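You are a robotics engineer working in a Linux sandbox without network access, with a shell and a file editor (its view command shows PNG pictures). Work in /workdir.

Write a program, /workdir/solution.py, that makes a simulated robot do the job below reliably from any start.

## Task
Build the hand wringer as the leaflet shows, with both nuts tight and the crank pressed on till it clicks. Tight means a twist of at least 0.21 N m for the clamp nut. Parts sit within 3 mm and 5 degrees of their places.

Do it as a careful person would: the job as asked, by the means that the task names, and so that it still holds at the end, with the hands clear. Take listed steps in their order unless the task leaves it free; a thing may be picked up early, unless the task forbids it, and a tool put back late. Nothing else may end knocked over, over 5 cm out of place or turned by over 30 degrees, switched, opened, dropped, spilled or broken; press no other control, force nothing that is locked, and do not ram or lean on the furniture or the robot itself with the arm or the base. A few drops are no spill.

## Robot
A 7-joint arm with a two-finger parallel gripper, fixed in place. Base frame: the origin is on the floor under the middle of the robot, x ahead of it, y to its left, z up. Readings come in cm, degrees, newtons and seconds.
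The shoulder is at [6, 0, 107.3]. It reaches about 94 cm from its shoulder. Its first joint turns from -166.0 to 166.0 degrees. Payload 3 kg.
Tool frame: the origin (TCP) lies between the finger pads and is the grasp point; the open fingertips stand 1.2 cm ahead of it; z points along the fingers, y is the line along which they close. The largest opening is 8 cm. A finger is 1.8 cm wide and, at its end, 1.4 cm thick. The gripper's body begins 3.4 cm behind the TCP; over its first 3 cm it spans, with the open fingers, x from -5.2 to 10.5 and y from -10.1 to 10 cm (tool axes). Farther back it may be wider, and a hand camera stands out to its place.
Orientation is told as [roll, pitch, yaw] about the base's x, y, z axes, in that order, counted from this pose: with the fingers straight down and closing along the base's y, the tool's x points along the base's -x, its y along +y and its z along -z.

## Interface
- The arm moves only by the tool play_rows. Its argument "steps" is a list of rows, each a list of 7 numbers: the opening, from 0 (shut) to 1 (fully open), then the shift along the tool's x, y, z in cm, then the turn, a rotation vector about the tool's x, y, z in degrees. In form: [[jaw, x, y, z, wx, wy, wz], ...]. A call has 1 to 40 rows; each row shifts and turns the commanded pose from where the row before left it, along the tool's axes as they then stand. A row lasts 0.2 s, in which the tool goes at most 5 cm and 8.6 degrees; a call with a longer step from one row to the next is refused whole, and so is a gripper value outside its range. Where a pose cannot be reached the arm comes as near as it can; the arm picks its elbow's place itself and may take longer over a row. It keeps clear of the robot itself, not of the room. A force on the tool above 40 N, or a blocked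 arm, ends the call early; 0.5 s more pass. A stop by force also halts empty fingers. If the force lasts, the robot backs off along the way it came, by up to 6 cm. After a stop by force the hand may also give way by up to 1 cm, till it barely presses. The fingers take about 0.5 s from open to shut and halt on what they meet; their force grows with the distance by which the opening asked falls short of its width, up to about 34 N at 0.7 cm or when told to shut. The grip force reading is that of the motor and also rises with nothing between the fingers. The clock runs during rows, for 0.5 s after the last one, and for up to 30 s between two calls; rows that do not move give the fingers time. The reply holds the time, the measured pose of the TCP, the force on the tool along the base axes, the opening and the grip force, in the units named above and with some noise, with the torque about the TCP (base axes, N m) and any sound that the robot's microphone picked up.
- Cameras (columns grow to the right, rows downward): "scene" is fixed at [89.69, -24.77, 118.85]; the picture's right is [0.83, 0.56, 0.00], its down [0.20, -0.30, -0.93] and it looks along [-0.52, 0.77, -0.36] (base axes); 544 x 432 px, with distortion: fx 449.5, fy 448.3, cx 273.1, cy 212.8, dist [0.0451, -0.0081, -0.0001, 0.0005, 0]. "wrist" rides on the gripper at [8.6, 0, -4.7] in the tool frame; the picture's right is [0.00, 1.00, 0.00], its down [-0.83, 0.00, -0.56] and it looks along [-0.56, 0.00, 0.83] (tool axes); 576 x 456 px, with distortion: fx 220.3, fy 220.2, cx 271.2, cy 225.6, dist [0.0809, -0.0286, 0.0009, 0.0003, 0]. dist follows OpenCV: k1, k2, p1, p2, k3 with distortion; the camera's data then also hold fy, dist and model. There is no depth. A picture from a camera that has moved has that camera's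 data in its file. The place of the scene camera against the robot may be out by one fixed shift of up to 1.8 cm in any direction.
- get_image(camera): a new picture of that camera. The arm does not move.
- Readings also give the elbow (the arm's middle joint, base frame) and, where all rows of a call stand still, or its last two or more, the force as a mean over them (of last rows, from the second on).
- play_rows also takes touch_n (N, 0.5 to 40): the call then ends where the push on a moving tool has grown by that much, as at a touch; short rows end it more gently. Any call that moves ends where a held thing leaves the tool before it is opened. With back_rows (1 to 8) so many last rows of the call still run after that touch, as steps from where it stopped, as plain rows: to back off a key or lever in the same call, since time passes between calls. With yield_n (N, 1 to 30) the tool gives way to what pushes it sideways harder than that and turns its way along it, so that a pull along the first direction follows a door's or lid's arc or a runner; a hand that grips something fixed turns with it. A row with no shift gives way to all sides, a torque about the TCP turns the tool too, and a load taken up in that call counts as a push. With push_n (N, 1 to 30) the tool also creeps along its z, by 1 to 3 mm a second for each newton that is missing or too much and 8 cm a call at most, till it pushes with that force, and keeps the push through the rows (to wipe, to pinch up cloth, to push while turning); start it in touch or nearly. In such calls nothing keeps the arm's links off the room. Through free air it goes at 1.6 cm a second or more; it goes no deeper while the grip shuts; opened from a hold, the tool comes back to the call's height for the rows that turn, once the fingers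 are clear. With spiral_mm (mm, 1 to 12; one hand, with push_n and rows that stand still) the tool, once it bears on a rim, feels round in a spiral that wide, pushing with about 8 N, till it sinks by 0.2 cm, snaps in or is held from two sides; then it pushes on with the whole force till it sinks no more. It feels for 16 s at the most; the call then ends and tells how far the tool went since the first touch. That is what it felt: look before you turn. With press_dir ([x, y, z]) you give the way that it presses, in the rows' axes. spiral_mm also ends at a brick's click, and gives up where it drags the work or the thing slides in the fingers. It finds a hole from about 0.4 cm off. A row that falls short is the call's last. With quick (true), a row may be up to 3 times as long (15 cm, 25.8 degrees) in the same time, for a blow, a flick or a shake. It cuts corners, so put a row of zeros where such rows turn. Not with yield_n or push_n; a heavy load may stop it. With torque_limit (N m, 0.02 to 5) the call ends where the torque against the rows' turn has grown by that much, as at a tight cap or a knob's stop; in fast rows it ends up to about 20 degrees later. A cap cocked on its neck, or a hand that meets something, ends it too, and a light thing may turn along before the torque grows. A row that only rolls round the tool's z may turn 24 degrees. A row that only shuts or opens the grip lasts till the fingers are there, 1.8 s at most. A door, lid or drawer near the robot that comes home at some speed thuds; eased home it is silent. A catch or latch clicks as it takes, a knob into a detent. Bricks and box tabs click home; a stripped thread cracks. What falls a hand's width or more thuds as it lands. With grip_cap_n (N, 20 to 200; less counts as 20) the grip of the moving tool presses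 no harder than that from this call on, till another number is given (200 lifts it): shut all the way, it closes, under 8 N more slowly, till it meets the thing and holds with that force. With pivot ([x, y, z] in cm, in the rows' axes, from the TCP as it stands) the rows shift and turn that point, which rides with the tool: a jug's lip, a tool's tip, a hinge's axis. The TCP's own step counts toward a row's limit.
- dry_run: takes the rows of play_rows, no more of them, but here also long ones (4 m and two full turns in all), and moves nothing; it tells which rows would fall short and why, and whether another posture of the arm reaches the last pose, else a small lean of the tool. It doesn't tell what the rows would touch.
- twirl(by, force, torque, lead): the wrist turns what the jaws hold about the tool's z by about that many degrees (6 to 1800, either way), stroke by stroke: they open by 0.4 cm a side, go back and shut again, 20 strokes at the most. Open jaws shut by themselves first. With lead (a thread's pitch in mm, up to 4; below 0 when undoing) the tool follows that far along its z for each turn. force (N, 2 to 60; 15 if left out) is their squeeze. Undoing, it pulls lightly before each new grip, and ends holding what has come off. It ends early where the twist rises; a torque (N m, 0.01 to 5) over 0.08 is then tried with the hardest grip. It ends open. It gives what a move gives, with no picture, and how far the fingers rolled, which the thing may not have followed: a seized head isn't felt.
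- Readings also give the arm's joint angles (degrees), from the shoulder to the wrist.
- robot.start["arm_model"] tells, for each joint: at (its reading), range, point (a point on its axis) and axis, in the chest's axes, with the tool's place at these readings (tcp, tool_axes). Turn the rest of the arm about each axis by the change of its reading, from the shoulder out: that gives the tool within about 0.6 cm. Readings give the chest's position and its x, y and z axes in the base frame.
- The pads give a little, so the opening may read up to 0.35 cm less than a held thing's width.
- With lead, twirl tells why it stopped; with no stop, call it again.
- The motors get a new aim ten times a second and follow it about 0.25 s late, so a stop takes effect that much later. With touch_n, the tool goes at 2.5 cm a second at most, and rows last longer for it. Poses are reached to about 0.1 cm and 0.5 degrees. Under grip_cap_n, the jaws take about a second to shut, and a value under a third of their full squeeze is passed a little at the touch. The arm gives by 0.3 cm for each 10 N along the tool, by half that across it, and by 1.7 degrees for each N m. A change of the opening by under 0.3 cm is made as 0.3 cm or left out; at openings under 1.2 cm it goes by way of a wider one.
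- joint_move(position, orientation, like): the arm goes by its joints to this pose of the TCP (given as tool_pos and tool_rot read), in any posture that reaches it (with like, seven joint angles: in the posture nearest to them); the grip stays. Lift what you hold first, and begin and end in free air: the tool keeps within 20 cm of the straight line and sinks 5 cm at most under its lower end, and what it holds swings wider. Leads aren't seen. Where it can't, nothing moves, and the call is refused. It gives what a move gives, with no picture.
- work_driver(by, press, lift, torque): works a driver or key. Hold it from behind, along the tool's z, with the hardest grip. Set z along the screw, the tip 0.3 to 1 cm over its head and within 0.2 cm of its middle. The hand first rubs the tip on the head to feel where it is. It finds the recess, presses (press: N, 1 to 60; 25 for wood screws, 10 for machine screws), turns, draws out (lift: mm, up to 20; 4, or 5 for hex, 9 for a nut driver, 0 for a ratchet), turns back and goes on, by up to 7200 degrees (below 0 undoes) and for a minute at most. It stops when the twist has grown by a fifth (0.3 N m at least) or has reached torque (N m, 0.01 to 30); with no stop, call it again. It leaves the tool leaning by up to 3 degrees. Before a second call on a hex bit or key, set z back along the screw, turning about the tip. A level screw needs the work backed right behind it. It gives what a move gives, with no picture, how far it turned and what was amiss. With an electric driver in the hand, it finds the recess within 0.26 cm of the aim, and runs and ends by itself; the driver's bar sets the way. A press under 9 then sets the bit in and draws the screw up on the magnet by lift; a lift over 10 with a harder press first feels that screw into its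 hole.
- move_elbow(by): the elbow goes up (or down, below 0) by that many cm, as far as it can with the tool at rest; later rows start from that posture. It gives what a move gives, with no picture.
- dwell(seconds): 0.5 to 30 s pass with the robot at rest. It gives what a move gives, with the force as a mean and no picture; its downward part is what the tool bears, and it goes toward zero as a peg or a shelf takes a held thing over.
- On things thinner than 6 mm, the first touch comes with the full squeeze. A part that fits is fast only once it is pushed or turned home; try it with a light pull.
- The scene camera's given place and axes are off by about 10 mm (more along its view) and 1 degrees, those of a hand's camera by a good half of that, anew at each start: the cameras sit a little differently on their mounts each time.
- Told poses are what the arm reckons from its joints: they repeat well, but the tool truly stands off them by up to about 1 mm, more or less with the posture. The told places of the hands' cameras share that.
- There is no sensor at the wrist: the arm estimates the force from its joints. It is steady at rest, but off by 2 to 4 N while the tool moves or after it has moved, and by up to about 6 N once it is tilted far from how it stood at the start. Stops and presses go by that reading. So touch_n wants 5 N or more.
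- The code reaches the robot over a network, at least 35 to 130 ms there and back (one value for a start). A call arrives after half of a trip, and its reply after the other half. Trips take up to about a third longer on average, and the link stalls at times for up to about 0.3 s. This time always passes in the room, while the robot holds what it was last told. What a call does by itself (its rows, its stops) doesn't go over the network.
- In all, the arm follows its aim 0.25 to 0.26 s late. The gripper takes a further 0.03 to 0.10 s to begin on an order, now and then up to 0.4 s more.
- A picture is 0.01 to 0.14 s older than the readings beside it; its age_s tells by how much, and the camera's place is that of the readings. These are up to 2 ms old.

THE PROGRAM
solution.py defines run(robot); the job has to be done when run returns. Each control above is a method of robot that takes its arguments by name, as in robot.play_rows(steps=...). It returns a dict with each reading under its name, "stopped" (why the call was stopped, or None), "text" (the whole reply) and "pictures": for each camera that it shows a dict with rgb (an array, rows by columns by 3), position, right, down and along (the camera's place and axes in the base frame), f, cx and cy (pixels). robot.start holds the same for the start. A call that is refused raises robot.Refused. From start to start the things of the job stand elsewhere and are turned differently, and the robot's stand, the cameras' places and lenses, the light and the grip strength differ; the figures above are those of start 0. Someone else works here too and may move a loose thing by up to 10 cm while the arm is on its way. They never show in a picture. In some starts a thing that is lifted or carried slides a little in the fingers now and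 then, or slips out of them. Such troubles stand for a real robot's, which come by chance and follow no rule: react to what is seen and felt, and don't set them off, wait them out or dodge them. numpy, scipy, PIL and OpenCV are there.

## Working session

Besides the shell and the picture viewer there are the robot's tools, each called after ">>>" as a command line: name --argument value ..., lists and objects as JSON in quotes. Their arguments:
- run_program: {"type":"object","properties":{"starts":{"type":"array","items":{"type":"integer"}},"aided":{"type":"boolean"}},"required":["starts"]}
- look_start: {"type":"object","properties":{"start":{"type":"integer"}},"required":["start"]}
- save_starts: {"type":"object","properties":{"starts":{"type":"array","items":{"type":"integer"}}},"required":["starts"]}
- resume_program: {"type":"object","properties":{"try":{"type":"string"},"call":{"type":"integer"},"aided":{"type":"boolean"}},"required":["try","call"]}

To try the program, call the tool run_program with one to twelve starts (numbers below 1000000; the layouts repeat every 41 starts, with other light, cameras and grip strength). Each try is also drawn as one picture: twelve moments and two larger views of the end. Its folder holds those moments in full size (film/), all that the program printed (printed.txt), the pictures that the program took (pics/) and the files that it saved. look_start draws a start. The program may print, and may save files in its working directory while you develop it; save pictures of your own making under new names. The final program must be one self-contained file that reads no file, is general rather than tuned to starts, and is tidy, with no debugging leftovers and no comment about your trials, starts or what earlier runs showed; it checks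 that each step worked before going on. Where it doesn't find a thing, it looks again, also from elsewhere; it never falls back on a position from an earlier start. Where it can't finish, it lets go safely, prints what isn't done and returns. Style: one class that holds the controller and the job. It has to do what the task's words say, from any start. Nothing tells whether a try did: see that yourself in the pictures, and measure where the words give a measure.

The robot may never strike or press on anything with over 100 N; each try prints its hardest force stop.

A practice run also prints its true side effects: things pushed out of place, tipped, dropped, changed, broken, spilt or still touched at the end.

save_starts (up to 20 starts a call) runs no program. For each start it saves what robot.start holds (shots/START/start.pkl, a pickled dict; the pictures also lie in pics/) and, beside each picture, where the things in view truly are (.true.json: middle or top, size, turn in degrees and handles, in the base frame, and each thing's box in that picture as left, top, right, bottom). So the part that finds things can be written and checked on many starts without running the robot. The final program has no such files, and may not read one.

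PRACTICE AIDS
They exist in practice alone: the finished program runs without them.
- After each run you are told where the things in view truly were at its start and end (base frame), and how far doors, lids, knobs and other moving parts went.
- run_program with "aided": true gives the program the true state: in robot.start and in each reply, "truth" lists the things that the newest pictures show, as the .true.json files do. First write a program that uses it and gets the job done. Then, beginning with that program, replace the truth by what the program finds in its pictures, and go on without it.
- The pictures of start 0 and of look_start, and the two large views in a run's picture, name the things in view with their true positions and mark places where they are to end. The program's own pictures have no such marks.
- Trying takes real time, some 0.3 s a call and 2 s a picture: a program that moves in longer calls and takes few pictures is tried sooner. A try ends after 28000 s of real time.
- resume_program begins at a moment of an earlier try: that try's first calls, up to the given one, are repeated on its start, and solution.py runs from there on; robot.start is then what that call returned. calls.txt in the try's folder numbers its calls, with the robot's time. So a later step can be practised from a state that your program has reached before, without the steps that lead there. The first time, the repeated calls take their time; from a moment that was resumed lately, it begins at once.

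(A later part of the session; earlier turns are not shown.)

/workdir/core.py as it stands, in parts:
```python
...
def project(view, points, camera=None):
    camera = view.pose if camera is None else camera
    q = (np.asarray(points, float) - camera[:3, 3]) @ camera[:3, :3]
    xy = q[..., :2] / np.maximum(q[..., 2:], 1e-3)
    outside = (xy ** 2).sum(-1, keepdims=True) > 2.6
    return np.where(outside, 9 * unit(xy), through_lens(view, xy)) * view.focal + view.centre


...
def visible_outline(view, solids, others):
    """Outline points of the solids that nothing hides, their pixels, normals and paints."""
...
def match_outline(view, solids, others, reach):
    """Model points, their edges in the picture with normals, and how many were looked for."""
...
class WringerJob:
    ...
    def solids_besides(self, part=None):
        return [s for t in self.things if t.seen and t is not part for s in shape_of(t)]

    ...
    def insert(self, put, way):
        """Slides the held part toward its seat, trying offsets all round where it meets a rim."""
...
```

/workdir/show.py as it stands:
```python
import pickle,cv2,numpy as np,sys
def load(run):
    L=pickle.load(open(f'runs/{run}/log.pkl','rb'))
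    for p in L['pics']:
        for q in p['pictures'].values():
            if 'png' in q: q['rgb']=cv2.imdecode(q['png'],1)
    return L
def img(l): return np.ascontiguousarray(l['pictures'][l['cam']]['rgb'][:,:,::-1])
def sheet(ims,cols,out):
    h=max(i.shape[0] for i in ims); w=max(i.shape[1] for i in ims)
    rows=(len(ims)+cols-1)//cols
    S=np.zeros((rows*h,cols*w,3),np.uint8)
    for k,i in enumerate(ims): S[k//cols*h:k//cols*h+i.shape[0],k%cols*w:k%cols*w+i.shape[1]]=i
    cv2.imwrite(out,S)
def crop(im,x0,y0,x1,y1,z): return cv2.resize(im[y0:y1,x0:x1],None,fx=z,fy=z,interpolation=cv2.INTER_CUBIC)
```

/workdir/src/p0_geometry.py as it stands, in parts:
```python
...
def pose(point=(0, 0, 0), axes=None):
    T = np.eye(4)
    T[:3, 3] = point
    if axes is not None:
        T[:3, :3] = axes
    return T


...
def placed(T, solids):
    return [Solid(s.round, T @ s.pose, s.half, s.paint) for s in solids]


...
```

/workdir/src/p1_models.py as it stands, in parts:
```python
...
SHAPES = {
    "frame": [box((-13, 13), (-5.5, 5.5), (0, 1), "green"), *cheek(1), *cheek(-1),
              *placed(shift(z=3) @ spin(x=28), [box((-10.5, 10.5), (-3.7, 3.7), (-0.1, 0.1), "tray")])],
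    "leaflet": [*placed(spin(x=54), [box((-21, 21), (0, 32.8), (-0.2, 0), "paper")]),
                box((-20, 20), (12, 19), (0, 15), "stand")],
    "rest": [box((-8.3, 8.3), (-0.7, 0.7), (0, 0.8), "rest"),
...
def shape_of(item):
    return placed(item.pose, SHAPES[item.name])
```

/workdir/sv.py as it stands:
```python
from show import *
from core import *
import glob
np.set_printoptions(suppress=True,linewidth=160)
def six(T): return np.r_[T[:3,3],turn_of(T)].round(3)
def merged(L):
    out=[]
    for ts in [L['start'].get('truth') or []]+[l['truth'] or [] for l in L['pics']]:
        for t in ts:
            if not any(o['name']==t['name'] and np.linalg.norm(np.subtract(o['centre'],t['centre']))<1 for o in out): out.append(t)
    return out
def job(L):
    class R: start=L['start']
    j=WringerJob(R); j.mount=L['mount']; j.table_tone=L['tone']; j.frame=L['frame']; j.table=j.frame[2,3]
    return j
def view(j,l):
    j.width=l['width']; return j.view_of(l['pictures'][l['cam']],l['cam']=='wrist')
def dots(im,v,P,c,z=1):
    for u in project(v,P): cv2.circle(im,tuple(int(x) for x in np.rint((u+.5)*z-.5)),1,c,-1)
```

```bash
cd /workdir; cat > ov.py <<'EOF'
from sv import *
def job2(L,p):
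    j=job(L); j.things=p['things']; return j
def overlay(v,solids,others,size=70,z=4,reach=4,centre=None):
    im=np.ascontiguousarray(v.rgb[:,:,::-1].astype(np.uint8))
    c=project(v,np.mean([s.pose[:3,3] for s in solids],0) if centre is None else centre).astype(int)
    x0,y0=int(np.clip(c[0]-size,0,576-2*size)),int(np.clip(c[1]-size,0,456-2*size))
    im=crop(im,x0,y0,x0+2*size,y0+2*size,z)
    P,U,N,names=visible_outline(v,solids,[*others,*v.hand]); pts,E,_,n=match_outline(v,solids,others,reach)
    for u,c in ((U,(0,255,255)),(E,(255,0,255))):
        for a in u: cv2.circle(im,tuple(int(x) for x in np.rint((a-(x0,y0)+.5)*z-.5)),2 if c[0]==0 else 1,c,-1)
    return im
EOF
cat > /tmp/v.py <<'EOF'
import sys; sys.path.insert(0,'/workdir')
from ov import *
L=load('025_start3'); ims=[]; nom={}
for i,p in enumerate(L['pics']):
    if p['name'][-1]=='check_hold':
        j=job2(L,p); v=view(j,p)
        if p['name'][-2]=='take': nominal=p['in_hand']
        if len(ims) in (0,1) or i>30: ims.append(overlay(v,placed(v.tool@nominal,SHAPES[p['held']]),[s for t in j.things if t.name in('frame','leaflet') for s in shape_of(t)],48,4))
ims=ims[:6]
for i,p in enumerate(L['pics']):
    if 'confirm' in p['name']:
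        j=job2(L,p); v=view(j,p); part=[t for t in j.things if t.name=='bronze block' and not t.loose][-1]
        ims.append(overlay(v,shape_of(part),j.solids_besides(part),32,6))
sheet(ims,4,'/tmp/a.png')
EOF
python3 /tmp/v.py
```

```text
Traceback (most recent call last):
  File "/tmp/v.py", line 8, in <module>
    if len(ims) in (0,1) or i>30: ims.append(overlay(v,placed(v.tool@nominal,SHAPES[p['held']]),[s for t in j.things if t.name in('frame','leaflet') for s in shape_of(t)],48,4))
                                                                     ^^^^^^^
NameError: name 'nominal' is not defined
```

View /tmp/a.png

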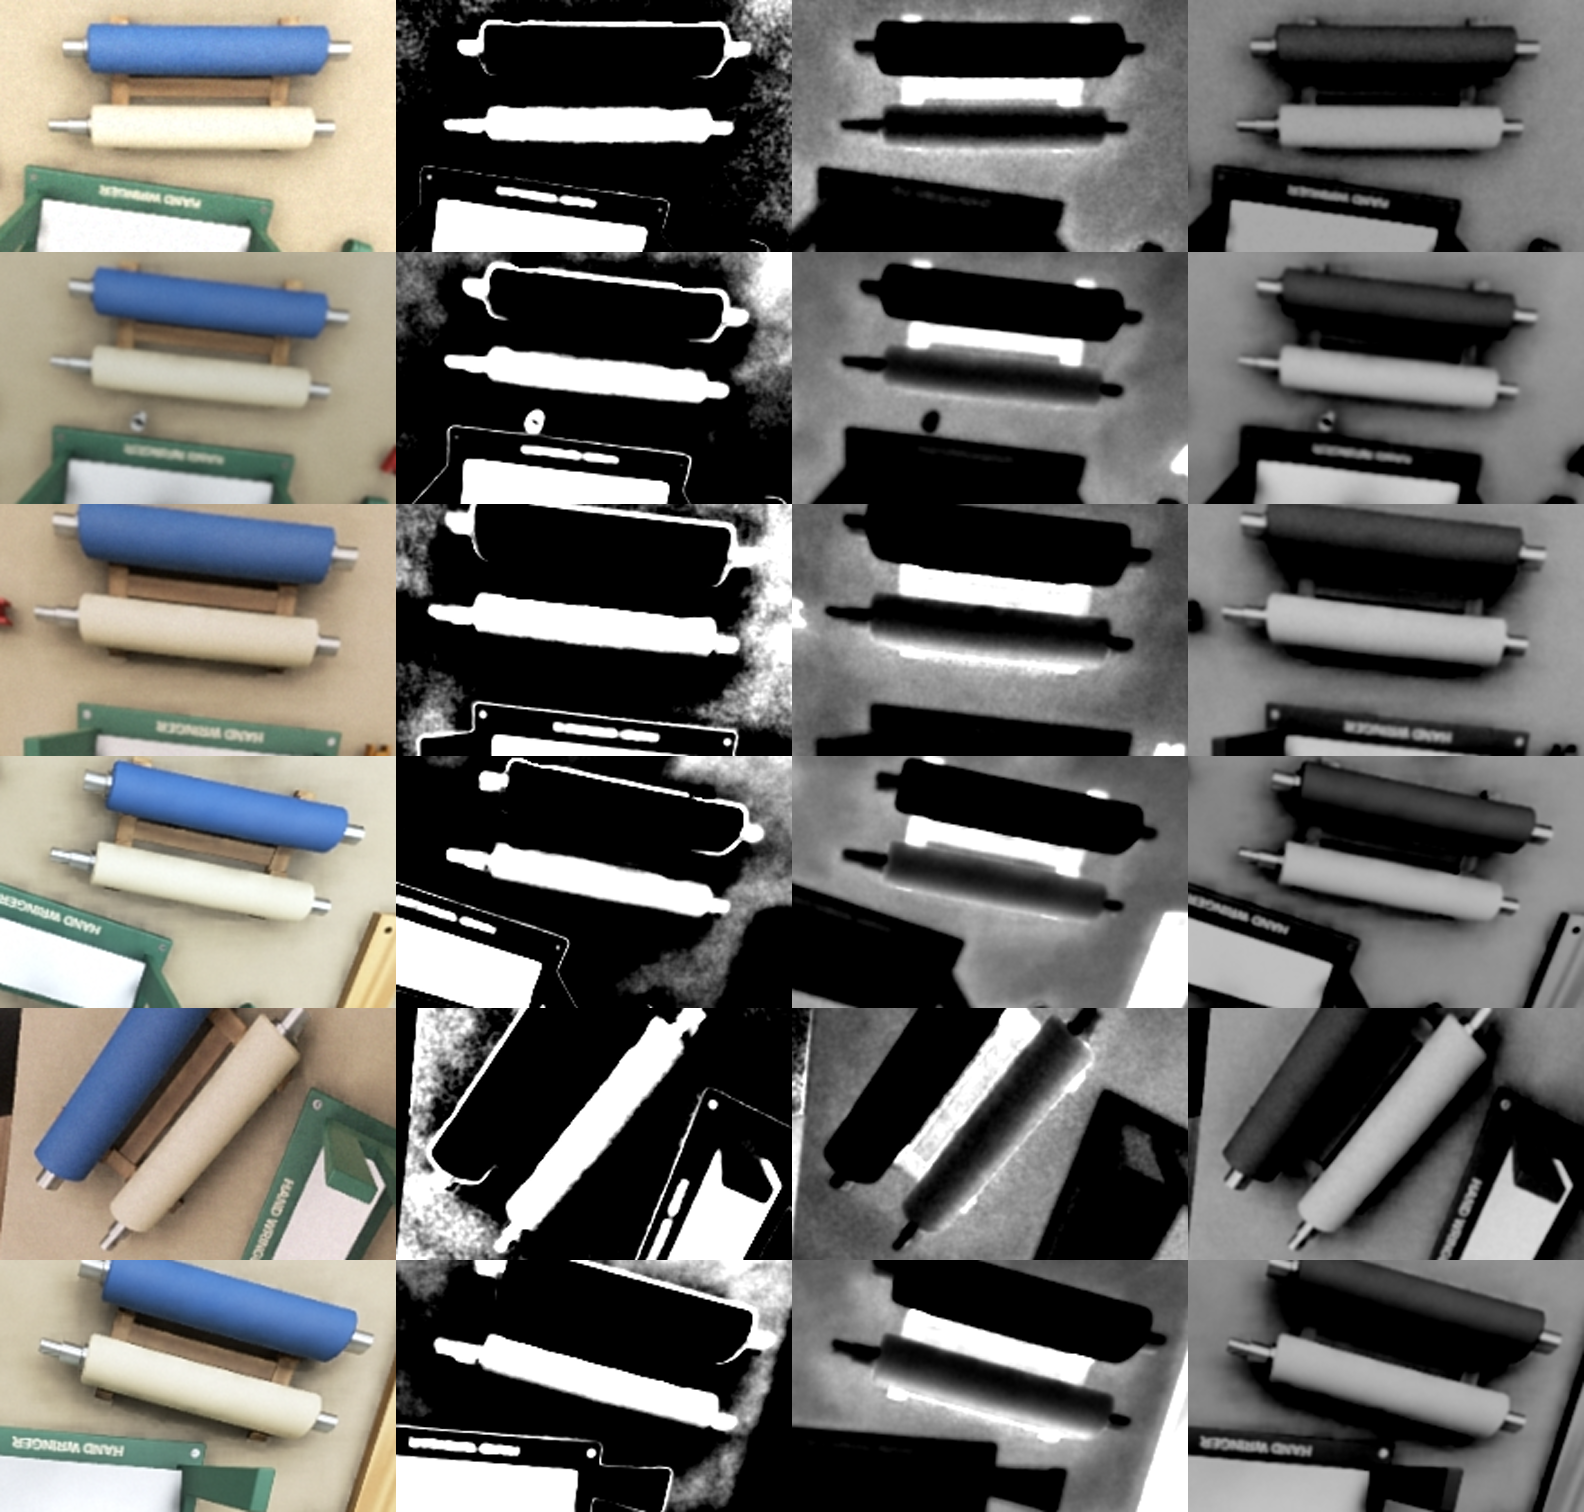

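```bash
cd /workdir && ls && cat mk.sh && wc -l src/*.py
```

```text
__pycache__
armfit.py
base.py
core.py
crankchk.py
ex1.py
fitframe.py
fitparts.py
fitparts2.py
fitparts3.py
frame3.pkl
iktest.py
leaf.py
mk.sh
ov.py
pics
plandbg.py
plantest.py
runs
shots
show.py
solution.py
spottest.py
src
src_old1
src_old2
start0
stats.py
sv.py
tonestats.py
vis.py
#!/bin/bash
cd /workdir/src; cat p*.py dev.py "$@" > ../solution.py; cat p*.py > ../core.py; python3 -m py_compile ../solution.py
   21 src/dev.py
   21 src/e_1.py
   31 src/e_10.py
   19 src/e_11.py
   14 src/e_12.py
   24 src/e_2.py
   50 src/e_3.py
    7 src/e_4.py
   30 src/e_5.py
   22 src/e_6.py
   36 src/e_7.py
   14 src/e_8.py
   21 src/e_9.py
   63 src/e_job.py
    8 src/e_survey.py
  193 src/p0_geometry.py
  146 src/p1_models.py
  184 src/p2_pictures.py
  207 src/p3_arm.py
  271 src/p4_seeing.py
  143 src/p5_grasps.py
  288 src/p6_job.py
   11 src/x_lib.py
    9 src/x_s3.py
   13 src/x_truth.py
 1846 total
```

```bash
cd /workdir && cat src/p0_geometry.py src/p1_models.py
```

```text
"""Builds the hand wringer of the leaflet. Lengths are in cm, angles in degrees."""
from collections import namedtuple
from contextlib import suppress
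from copy import copy
from functools import lru_cache, partial
from itertools import chain, product
from types import SimpleNamespace

import cv2
import numpy as np
from scipy.spatial import cKDTree
from scipy.spatial.transform import Rotation


# ---------------------------------------------------------------- poses and solids

def pose(point=(0, 0, 0), axes=None):
    T = np.eye(4)
    T[:3, 3] = point
    if axes is not None:
        T[:3, :3] = axes
    return T


def turn(vector):
    return cv2.Rodrigues(np.radians(np.asarray(vector, float)))[0]


def turn_of(axes):
    return np.degrees(cv2.Rodrigues(axes[:3, :3])[0][:, 0])


def shift(x=0, y=0, z=0):
    return pose((x, y, z))


def spin(x=0, y=0, z=0):
    return pose(axes=turn((x, y, z)))


def nudge(six):
    return pose(six[:3], turn(six[3:]))


def inverse(T):
    return pose(-T[:3, :3].T @ T[:3, 3], T[:3, :3].T)


def apply(T, points):
    return np.asarray(points, float) @ T[:3, :3].T + T[:3, 3]


def apply_all(poses, points):
    poses = np.asarray(poses)
    return points @ poses[:, :3, :3].transpose(0, 2, 1) + poses[:, None, :3, 3]


def apart(A, B):
    """Distance and angle between two poses."""
    return np.linalg.norm(A[:3, 3] - B[:3, 3]), np.linalg.norm(turn_of(inverse(A) @ B))


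def blend(A, B, share):
    axes = A[:3, :3] @ turn(share * turn_of(inverse(A) @ B))
    return pose(A[:3, 3] + share * (B[:3, 3] - A[:3, 3]), axes)


def straight(A, B):
    """Poses close together on the straight way from A to B."""
    distance, angle = apart(A, B)
    return [blend(A, B, share) for share in np.linspace(0, 1, 2 + int(max(distance / 1.5, angle / 6)))]


def lean(T):
    """How far the pose's z stands from the vertical, either way up."""
    return np.degrees(np.arccos(min(1, abs(T[2, 2]))))


def unit(v):
    return v / (np.linalg.norm(v, axis=-1, keepdims=True) + 1e-12)


def bearing(v):
    return np.degrees(np.arctan2(v[1], v[0]))


def wrap(angle, low=-180):
    return (angle - low) % 360 + low


Solid = namedtuple("Solid", "round pose half paint")


def box(x, y, z, paint):
    spans = np.array([x, y, z], float)
    return Solid(False, pose(spans.mean(1)), np.abs(spans[:, 1] - spans[:, 0]) / 2, paint)


def rod(a, b, radius, paint):
    a, b = np.array(a, float), np.array(b, float)
    z = unit(b - a)
    x = unit(np.cross((0, 1, 0) if abs(z[1]) < 0.9 else (1, 0, 0), z))
    half = np.array([radius, radius, np.linalg.norm(b - a) / 2])
    return Solid(True, pose((a + b) / 2, np.c_[x, np.cross(z, x), z]), half, paint)


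def placed(T, solids):
    return [Solid(s.round, T @ s.pose, s.half, s.paint) for s in solids]


def skin(solids, gap):
    """Points about `gap` apart on the surfaces of the solids."""
    clouds = []
    for s in solids:
        ticks = [np.linspace(-h, h, int(np.ceil(2 * h / gap)) + 1) for h in s.half]
        if s.round:
            a = np.linspace(0, 2 * np.pi, max(8, int(6.3 * s.half[0] / gap)), endpoint=False)
            rings = [(s.half[0], z) for z in ticks[2]]
            rings += [(s.half[0] / 2, z) for z in ticks[2][[0, -1]]]
            points = np.vstack([np.c_[r * np.cos(a), r * np.sin(a), z + 0 * a] for r, z in rings])
        else:
            points = np.stack(np.meshgrid(*ticks), -1).reshape(-1, 3)
            points = points[(np.abs(points) > s.half - 1e-6).any(1)]
        clouds.append(apply(s.pose, points))
    return np.vstack(clouds)


def depth_outside(solid, points):
    """Signed distance of each point from the solid."""
    p = np.abs((points - solid.pose[:3, 3]) @ solid.pose[:3, :3])
    if solid.round:
        d = np.c_[np.hypot(p[:, 0], p[:, 1]), p[:, 2]] - solid.half[1:]
    else:
        d = p - solid.half
    return np.linalg.norm(np.maximum(d, 0), axis=1) + np.minimum(d.max(1), 0)


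def lowest(solid):
    """The height of the solid's lowest point."""
    up = np.abs(solid.pose[2, :3]) * solid.half
    return solid.pose[2, 3] - (np.hypot(up[0], up[1]) + up[2] if solid.round else up.sum())


def cast(solids, eye, rays):
    """For each ray the index of the first solid that it meets (-1: none), and the distance."""
    reach, first = np.full(len(rays), np.inf), np.full(len(rays), -1)
    for i, s in enumerate(solids):
        p = (eye - s.pose[:3, 3]) @ s.pose[:3, :3]
        d = rays @ s.pose[:3, :3]
        d[np.abs(d) < 1e-9] = 1e-9
        a, b = (-s.half - p) / d, (s.half - p) / d
        enter, leave = np.minimum(a, b).max(1), np.maximum(a, b).min(1)
        if s.round:
            aa, bb = (d[:, :2] ** 2).sum(1), d[:, :2] @ p[:2]
            root = np.sqrt(np.maximum(bb * bb - aa * (p[:2] @ p[:2] - s.half[0] ** 2), 0))
            enter, leave = np.maximum(enter, (-bb - root) / aa), np.minimum(leave, (root - bb) / aa)
        hit = (enter < leave) & (enter > 0) & (enter < reach)
        reach[hit], first[hit] = enter[hit], i
    return first, reach


def outline(solid, eye, gap):
    """Points and tangents of the outline that the solid shows to the eye."""
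    e, h = (eye - solid.pose[:3, 3]) @ solid.pose[:3, :3], solid.half
    points, tangents, lines = [np.zeros((0, 3))], [np.zeros((0, 3))], []
    if solid.round:
        r, away = h[0], np.hypot(e[0], e[1])
        if away > r:
            for a in np.arctan2(e[1], e[0]) + np.array([1, -1]) * np.arccos(r / away):
                lines.append((np.array([r * np.cos(a), r * np.sin(a), 0]), 2))
        a = np.linspace(0, 2 * np.pi, max(8, int(6.3 * r / gap)), endpoint=False)
        c, s = np.cos(a), np.sin(a)
        for end in (1, -1):
            rim = (c * e[0] + s * e[1] > r) != (end * e[2] > h[2])
            points.append(np.c_[r * c, r * s, end * h[2] + 0 * a][rim])
            tangents.append(np.c_[-s, c, 0 * a][rim])
    else:
        bevel = 0 if solid.paint == "pad" else min(0.08, h.min())
        for k, u, v in product(range(3), (1, -1), (1, -1)):
            i, j = (k + 1) % 3, (k + 2) % 3
            if (u * e[i] > h[i]) != (v * e[j] > h[j]):
                middle, out = np.zeros(3), np.zeros(3)
                middle[[i, j]] = u * (h[i] - bevel), v * (h[j] - bevel)
                out[[i, j]] = middle[j] - e[j], e[i] - middle[i]
                lines.append((middle + bevel * unit(out) * np.sign(out[i] * u + out[j] * v), k))
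    for middle, k in lines:
        n = max(1, int(2 * h[k] / gap))
        along = np.eye(3)[k]
        points.append(middle + np.outer((np.arange(n) * 2 + 1) / n - 1, along * h[k]))
        tangents.append(np.tile(along, (n, 1)))
    return apply(solid.pose, np.vstack(points)), np.vstack(tangents) @ solid.pose[:3, :3].T



# ---------------------------------------------------------------- the kit and the robot
# The frame's axes: x along the rollers toward the crank, y toward the studs, z up from the table.

TABLE = 74.0
CHEEK, POST_TOP, SLOT_FOOT = 11.0, 17.2, 5.35
STUD_Y, STUD_TOP = 2.1, 19.8
DRIVE_Z, STUB_END = 8.37, 14.0
PITCH, TIGHT = 1.0, 0.33
SIDES = (1, -1)


def block(height, paint):
    z = (-height / 2, height / 2)
    flanges = [box((0.6 * k, 0.95 * k), (-1.5, 1.5), z, paint) for k in SIDES]
    return [box((-0.7, 0.7), (-0.75, 0.75), z, paint), *flanges]


def roller(paint):
    steps = ((9.8, 1.9, paint), (10.3, 1.0, "steel"), (12.2, 0.75, "steel"))
    return [rod((-x, 0, 0), (x, 0, 0), r, p) for x, r, p in steps]


def cheek(side):
    return placed(shift(x=side * CHEEK), [
        box((-0.49, 0.49), (-3.39, -0.87), (1, POST_TOP), "green"),
        box((-0.49, 0.49), (0.87, 3.39), (1, POST_TOP), "green"),
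        box((-0.49, 0.49), (-3.2, 3.2), (1, SLOT_FOOT), "green"),
        rod((0, STUD_Y, POST_TOP), (0, STUD_Y, STUD_TOP), 0.3, "steel")])


SHAPES = {
    "frame": [box((-13, 13), (-5.5, 5.5), (0, 1), "green"), *cheek(1), *cheek(-1),
              *placed(shift(z=3) @ spin(x=28), [box((-10.5, 10.5), (-3.7, 3.7), (-0.1, 0.1), "tray")])],
    "leaflet": [*placed(spin(x=54), [box((-21, 21), (0, 32.8), (-0.2, 0), "paper")]),
                box((-20, 20), (12, 19), (0, 15), "stand")],
    "rest": [box((-8.3, 8.3), (-0.7, 0.7), (0, 0.8), "rest"),
             *[box((6.6 * k, 8.3 * k), (-5.8, 5.8), (0, 1.4), "rest") for k in SIDES]],
    "bronze block": block(2.2, "bronze"),
    "drive roller": roller("cream") + [rod((12, 0, 0), (STUB_END, 0, 0), 0.58, "steel")],
    "top roller": roller("blue"),
    "pressure block": block(1.8, "red") + [rod((0, 0, 0), (0, 0, 1.9), 0.45, "red")],
    "spring": [rod((0, 0, -1.2), (0, 0, 1.2), 0.75, "wire")],
    "beam": [box((-12.5, 12.5), (-2.3, 2.3), (-0.6, 0.6), "wood")],
    "nut": [rod((0, 0, -0.8), (0, 0, 0.8), 1.48, "black")],
    "crank": [rod((2.4, 5.6, 0), (6.45, 5.6, 0), 1.02, "red"),
              box((1.68, 2.18), (0, 6.35), (-0.75, 0.75), "green"),
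              rod((0, 0, 0), (2.2, 0, 0), 1.02, "green")],
}
SKINS = {name: skin(solids, 1.0 if name == "leaflet" else 0.5) for name, solids in SHAPES.items()}

# A pinch: a point of the part, the part's axis along which the jaws shut, the width there, and how far
# the TCP stays behind that point.
Pinch = namedtuple("Pinch", "point axis width back")
# A kind of part: how many there are, its pinches, the turns that leave it looking the same, where it
# belongs, how far the hand may lean when it puts it there, how far short of its seat it can first catch
# on a rim and how far short it counts as entered, and the share of its outline that shows it for sure.
Kind = namedtuple("Kind", "count pinches twins seat lean mouth entered sure")

SAME, HALF_TURN = [np.eye(4)], [np.eye(4), spin(z=180)]
ROUND = [flip @ spin(z=angle) for flip in (np.eye(4), spin(x=180)) for angle in range(0, 360, 15)]
MIDDLE = (0, 0, 0)
ROLLER_PINCHES = [Pinch((x, 0, 0), 1, 3.8, 0) for x in (-1.8, 1.8, -3.2, 3.2, -4.6, 4.6)]
BLOCK_PINCHES = [Pinch(MIDDLE, 0, 1.9, 0.8), Pinch(MIDDLE, 1, 3.0, 0.6)]
KINDS = {
    "bronze block": Kind(2, BLOCK_PINCHES + [Pinch(MIDDLE, 2, 2.2, 0.6)], HALF_TURN + [spin(x=180), spin(y=180)],
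                         (CHEEK, 0, 6.5), 52, 11.8, 10.8, 0.3),
    "drive roller": Kind(1, ROLLER_PINCHES, SAME, (0, 0, DRIVE_Z), 22, 9.3, 0.3, 0.42),
    "top roller": Kind(1, ROLLER_PINCHES, HALF_TURN, (0, 0, 12.12), 22, 5.6, 0.3, 0.6),
    "pressure block": Kind(2, BLOCK_PINCHES, HALF_TURN, (CHEEK, 0, 13.8), 52, 4.3, 3.3, 0.45),
    "spring": Kind(2, [Pinch(MIDDLE, 0, 1.5, 0.8)], ROUND, (CHEEK, 0, 15.9), 52, 1.0, 0.75, 0.38),
    "beam": Kind(1, [Pinch((x, 0, 0), 1, 4.6, 0.7) for x in (0, -3, 3, -5, 5)], SAME + [spin(y=180)],
                 (0, 1.02, 17.9), 22, 2.5, 0.3, 0.62),
    "nut": Kind(2, [Pinch(MIDDLE, 0, 3.0, 0.7), Pinch(MIDDLE, 2, 1.6, 0.6)], ROUND,
                (CHEEK, STUD_Y, 19.3), 3, 1.3, 0.9, 0.48),
    "crank": Kind(1, [Pinch((4.7, 5.6, 0), 1, 2.04, 0), Pinch((1.93, 2.9, 0), 0, 0.5, 0.3)], SAME,
                  (12.25, 0, DRIVE_Z), 60, 1.75, 1.2, 0.62),
}


def resting(name, *turns):
    """The ways in which the part can lie on the table, the usual one first."""
    ways = [spin(*way) for way in (MIDDLE, *turns)]
    return [shift(z=-min(map(lowest, placed(way, SHAPES[name])))) @ way for way in ways]


ON_END, ON_FACE, OVER = (90, 0, 0), (0, 90, 0), (180, 0, 0)
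RESTING = {
    "top roller": [shift(z=2.7)] + resting("top roller"),
    "drive roller": [shift(z=2.7)] + resting("drive roller"),
    "beam": resting("beam"),
    "crank": resting("crank", OVER),
    "bronze block": resting("bronze block", ON_END, ON_FACE),
    "pressure block": resting("pressure block", ON_END, ON_FACE),
    "nut": resting("nut", ON_END),
    "spring": resting("spring", ON_END),
}
STANCES = [np.eye(4), spin(x=90), spin(x=-90), spin(y=90), spin(y=-90), spin(x=180)]
BEAM_HOLES = [(side * CHEEK, 1.09, 0.55) for side in SIDES]
STEPS = [(name, side) for name, kind in KINDS.items() for side in SIDES[:kind.count]]

# Views for the hand camera: the point looked at, the heading from the frame's y, the dip and the distance.
SURVEY = [((-3, 0, 6), -65, 62, 32), ((-32, -2, 0), -15, 75, 40), ((0, 6, 4), 0, 85, 33),
          ((22, -4, 0), 10, 75, 38), ((3, 0, 6), 75, 62, 32)]
WIDER_SURVEY = [((x, y, 0), heading, 75, 36) for x, y, heading in (
    (0, -18, 20), (28, -14, 60), (36, 8, 40), (18, 10, 70), (-18, 10, -60), (-38, 8, -30), (-30, -16, -50))]

DOWN = np.diag([-1.0, 1.0, -1.0])
CAMERA = pose((8.59, 0, -4.7), turn((0, -34.18, 0)) @ turn((0, 0, 90)))
PALM = [box((-1.9, 1.9), (-10.1, 10.0), (-6.4, -3.4), "hand"),
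        box((-2.4, 2.4), (-10.2, 10.1), (-10.4, -6.4), "hand"),
        box((-5.2, -2), (-2.1, 2.1), (-8.2, -4.4), "hand"),
        *placed(CAMERA, [box((-1.3, 1.3), (-1.25, 1.25), (-3.1, -0.7), "hand")]),
        rod((9, 0, -6.9), (2.5, 0, -10), 0.65, "hand"),
        box((-3.2, 3.2), (-9.2, 0), (-14.5, -10.4), "hand"),
        box((-1.2, 1.2), (0, 10.8), (-12.5, -8), "hand"),
        rod((0, 0, -8), (0, 0, -10), 3.3, "hand"),
        rod((0, 0, -10), (0, 0, -26), 4.5, "hand")]
FOREARM = [rod((0, 2, 0), (0, 12.6, 0), 5.5, "arm"), rod((0, 0, -26), (0, 0, -17), 5.6, "arm"),
           rod((0, 8, -19), (0, 9.5, -3), 3.8, "arm")]
WRIST = [rod((0, -4.7, 0), (0, 5, 0), 5.0, "arm"), box((-8.8, 0), (-4.7, 4.6), (-4.8, 4.8), "arm")]
HOVER, INWARD = (0, 0, 6), (0, 0.35, 0.7)
SEARCH = [(0, 0)] + [(r * np.cos(a), r * np.sin(a)) for r, n in ((0.13, 6), (0.27, 10), (0.42, 14))
                     for a in np.arange(n) * 2 * np.pi / n]
MARGINS = {"pad": 0.1, "finger": 0.1, "hand": 0.25, "arm": 0.9}


@lru_cache
def fingers(width):
    solids = []
    for k in SIDES:
        solids += placed(shift(y=k * width / 2), [
            box((-0.88, 0.88), (0, 0.85 * k), (-0.45, 1.15), "pad"),
            box((-0.88, 0.88), (0.85 * k, 1.42 * k), (-0.45, 1.15), "finger"),
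            *placed(shift(0, 1.42 * k, -0.45) @ spin(x=26 * k), [box((-1, 1), (-0.9 * k, 0), (-2.7, 0), "finger")]),
            box((-1.05, 1.05), (1.2 * k, 2.65 * k), (-3.4, -2.8), "finger")])
    return solids


def thing(name, T, seen=True):
    return SimpleNamespace(name=name, pose=T, loose=name in KINDS, seen=seen)


def shape_of(item):
    return placed(item.pose, SHAPES[item.name])
```

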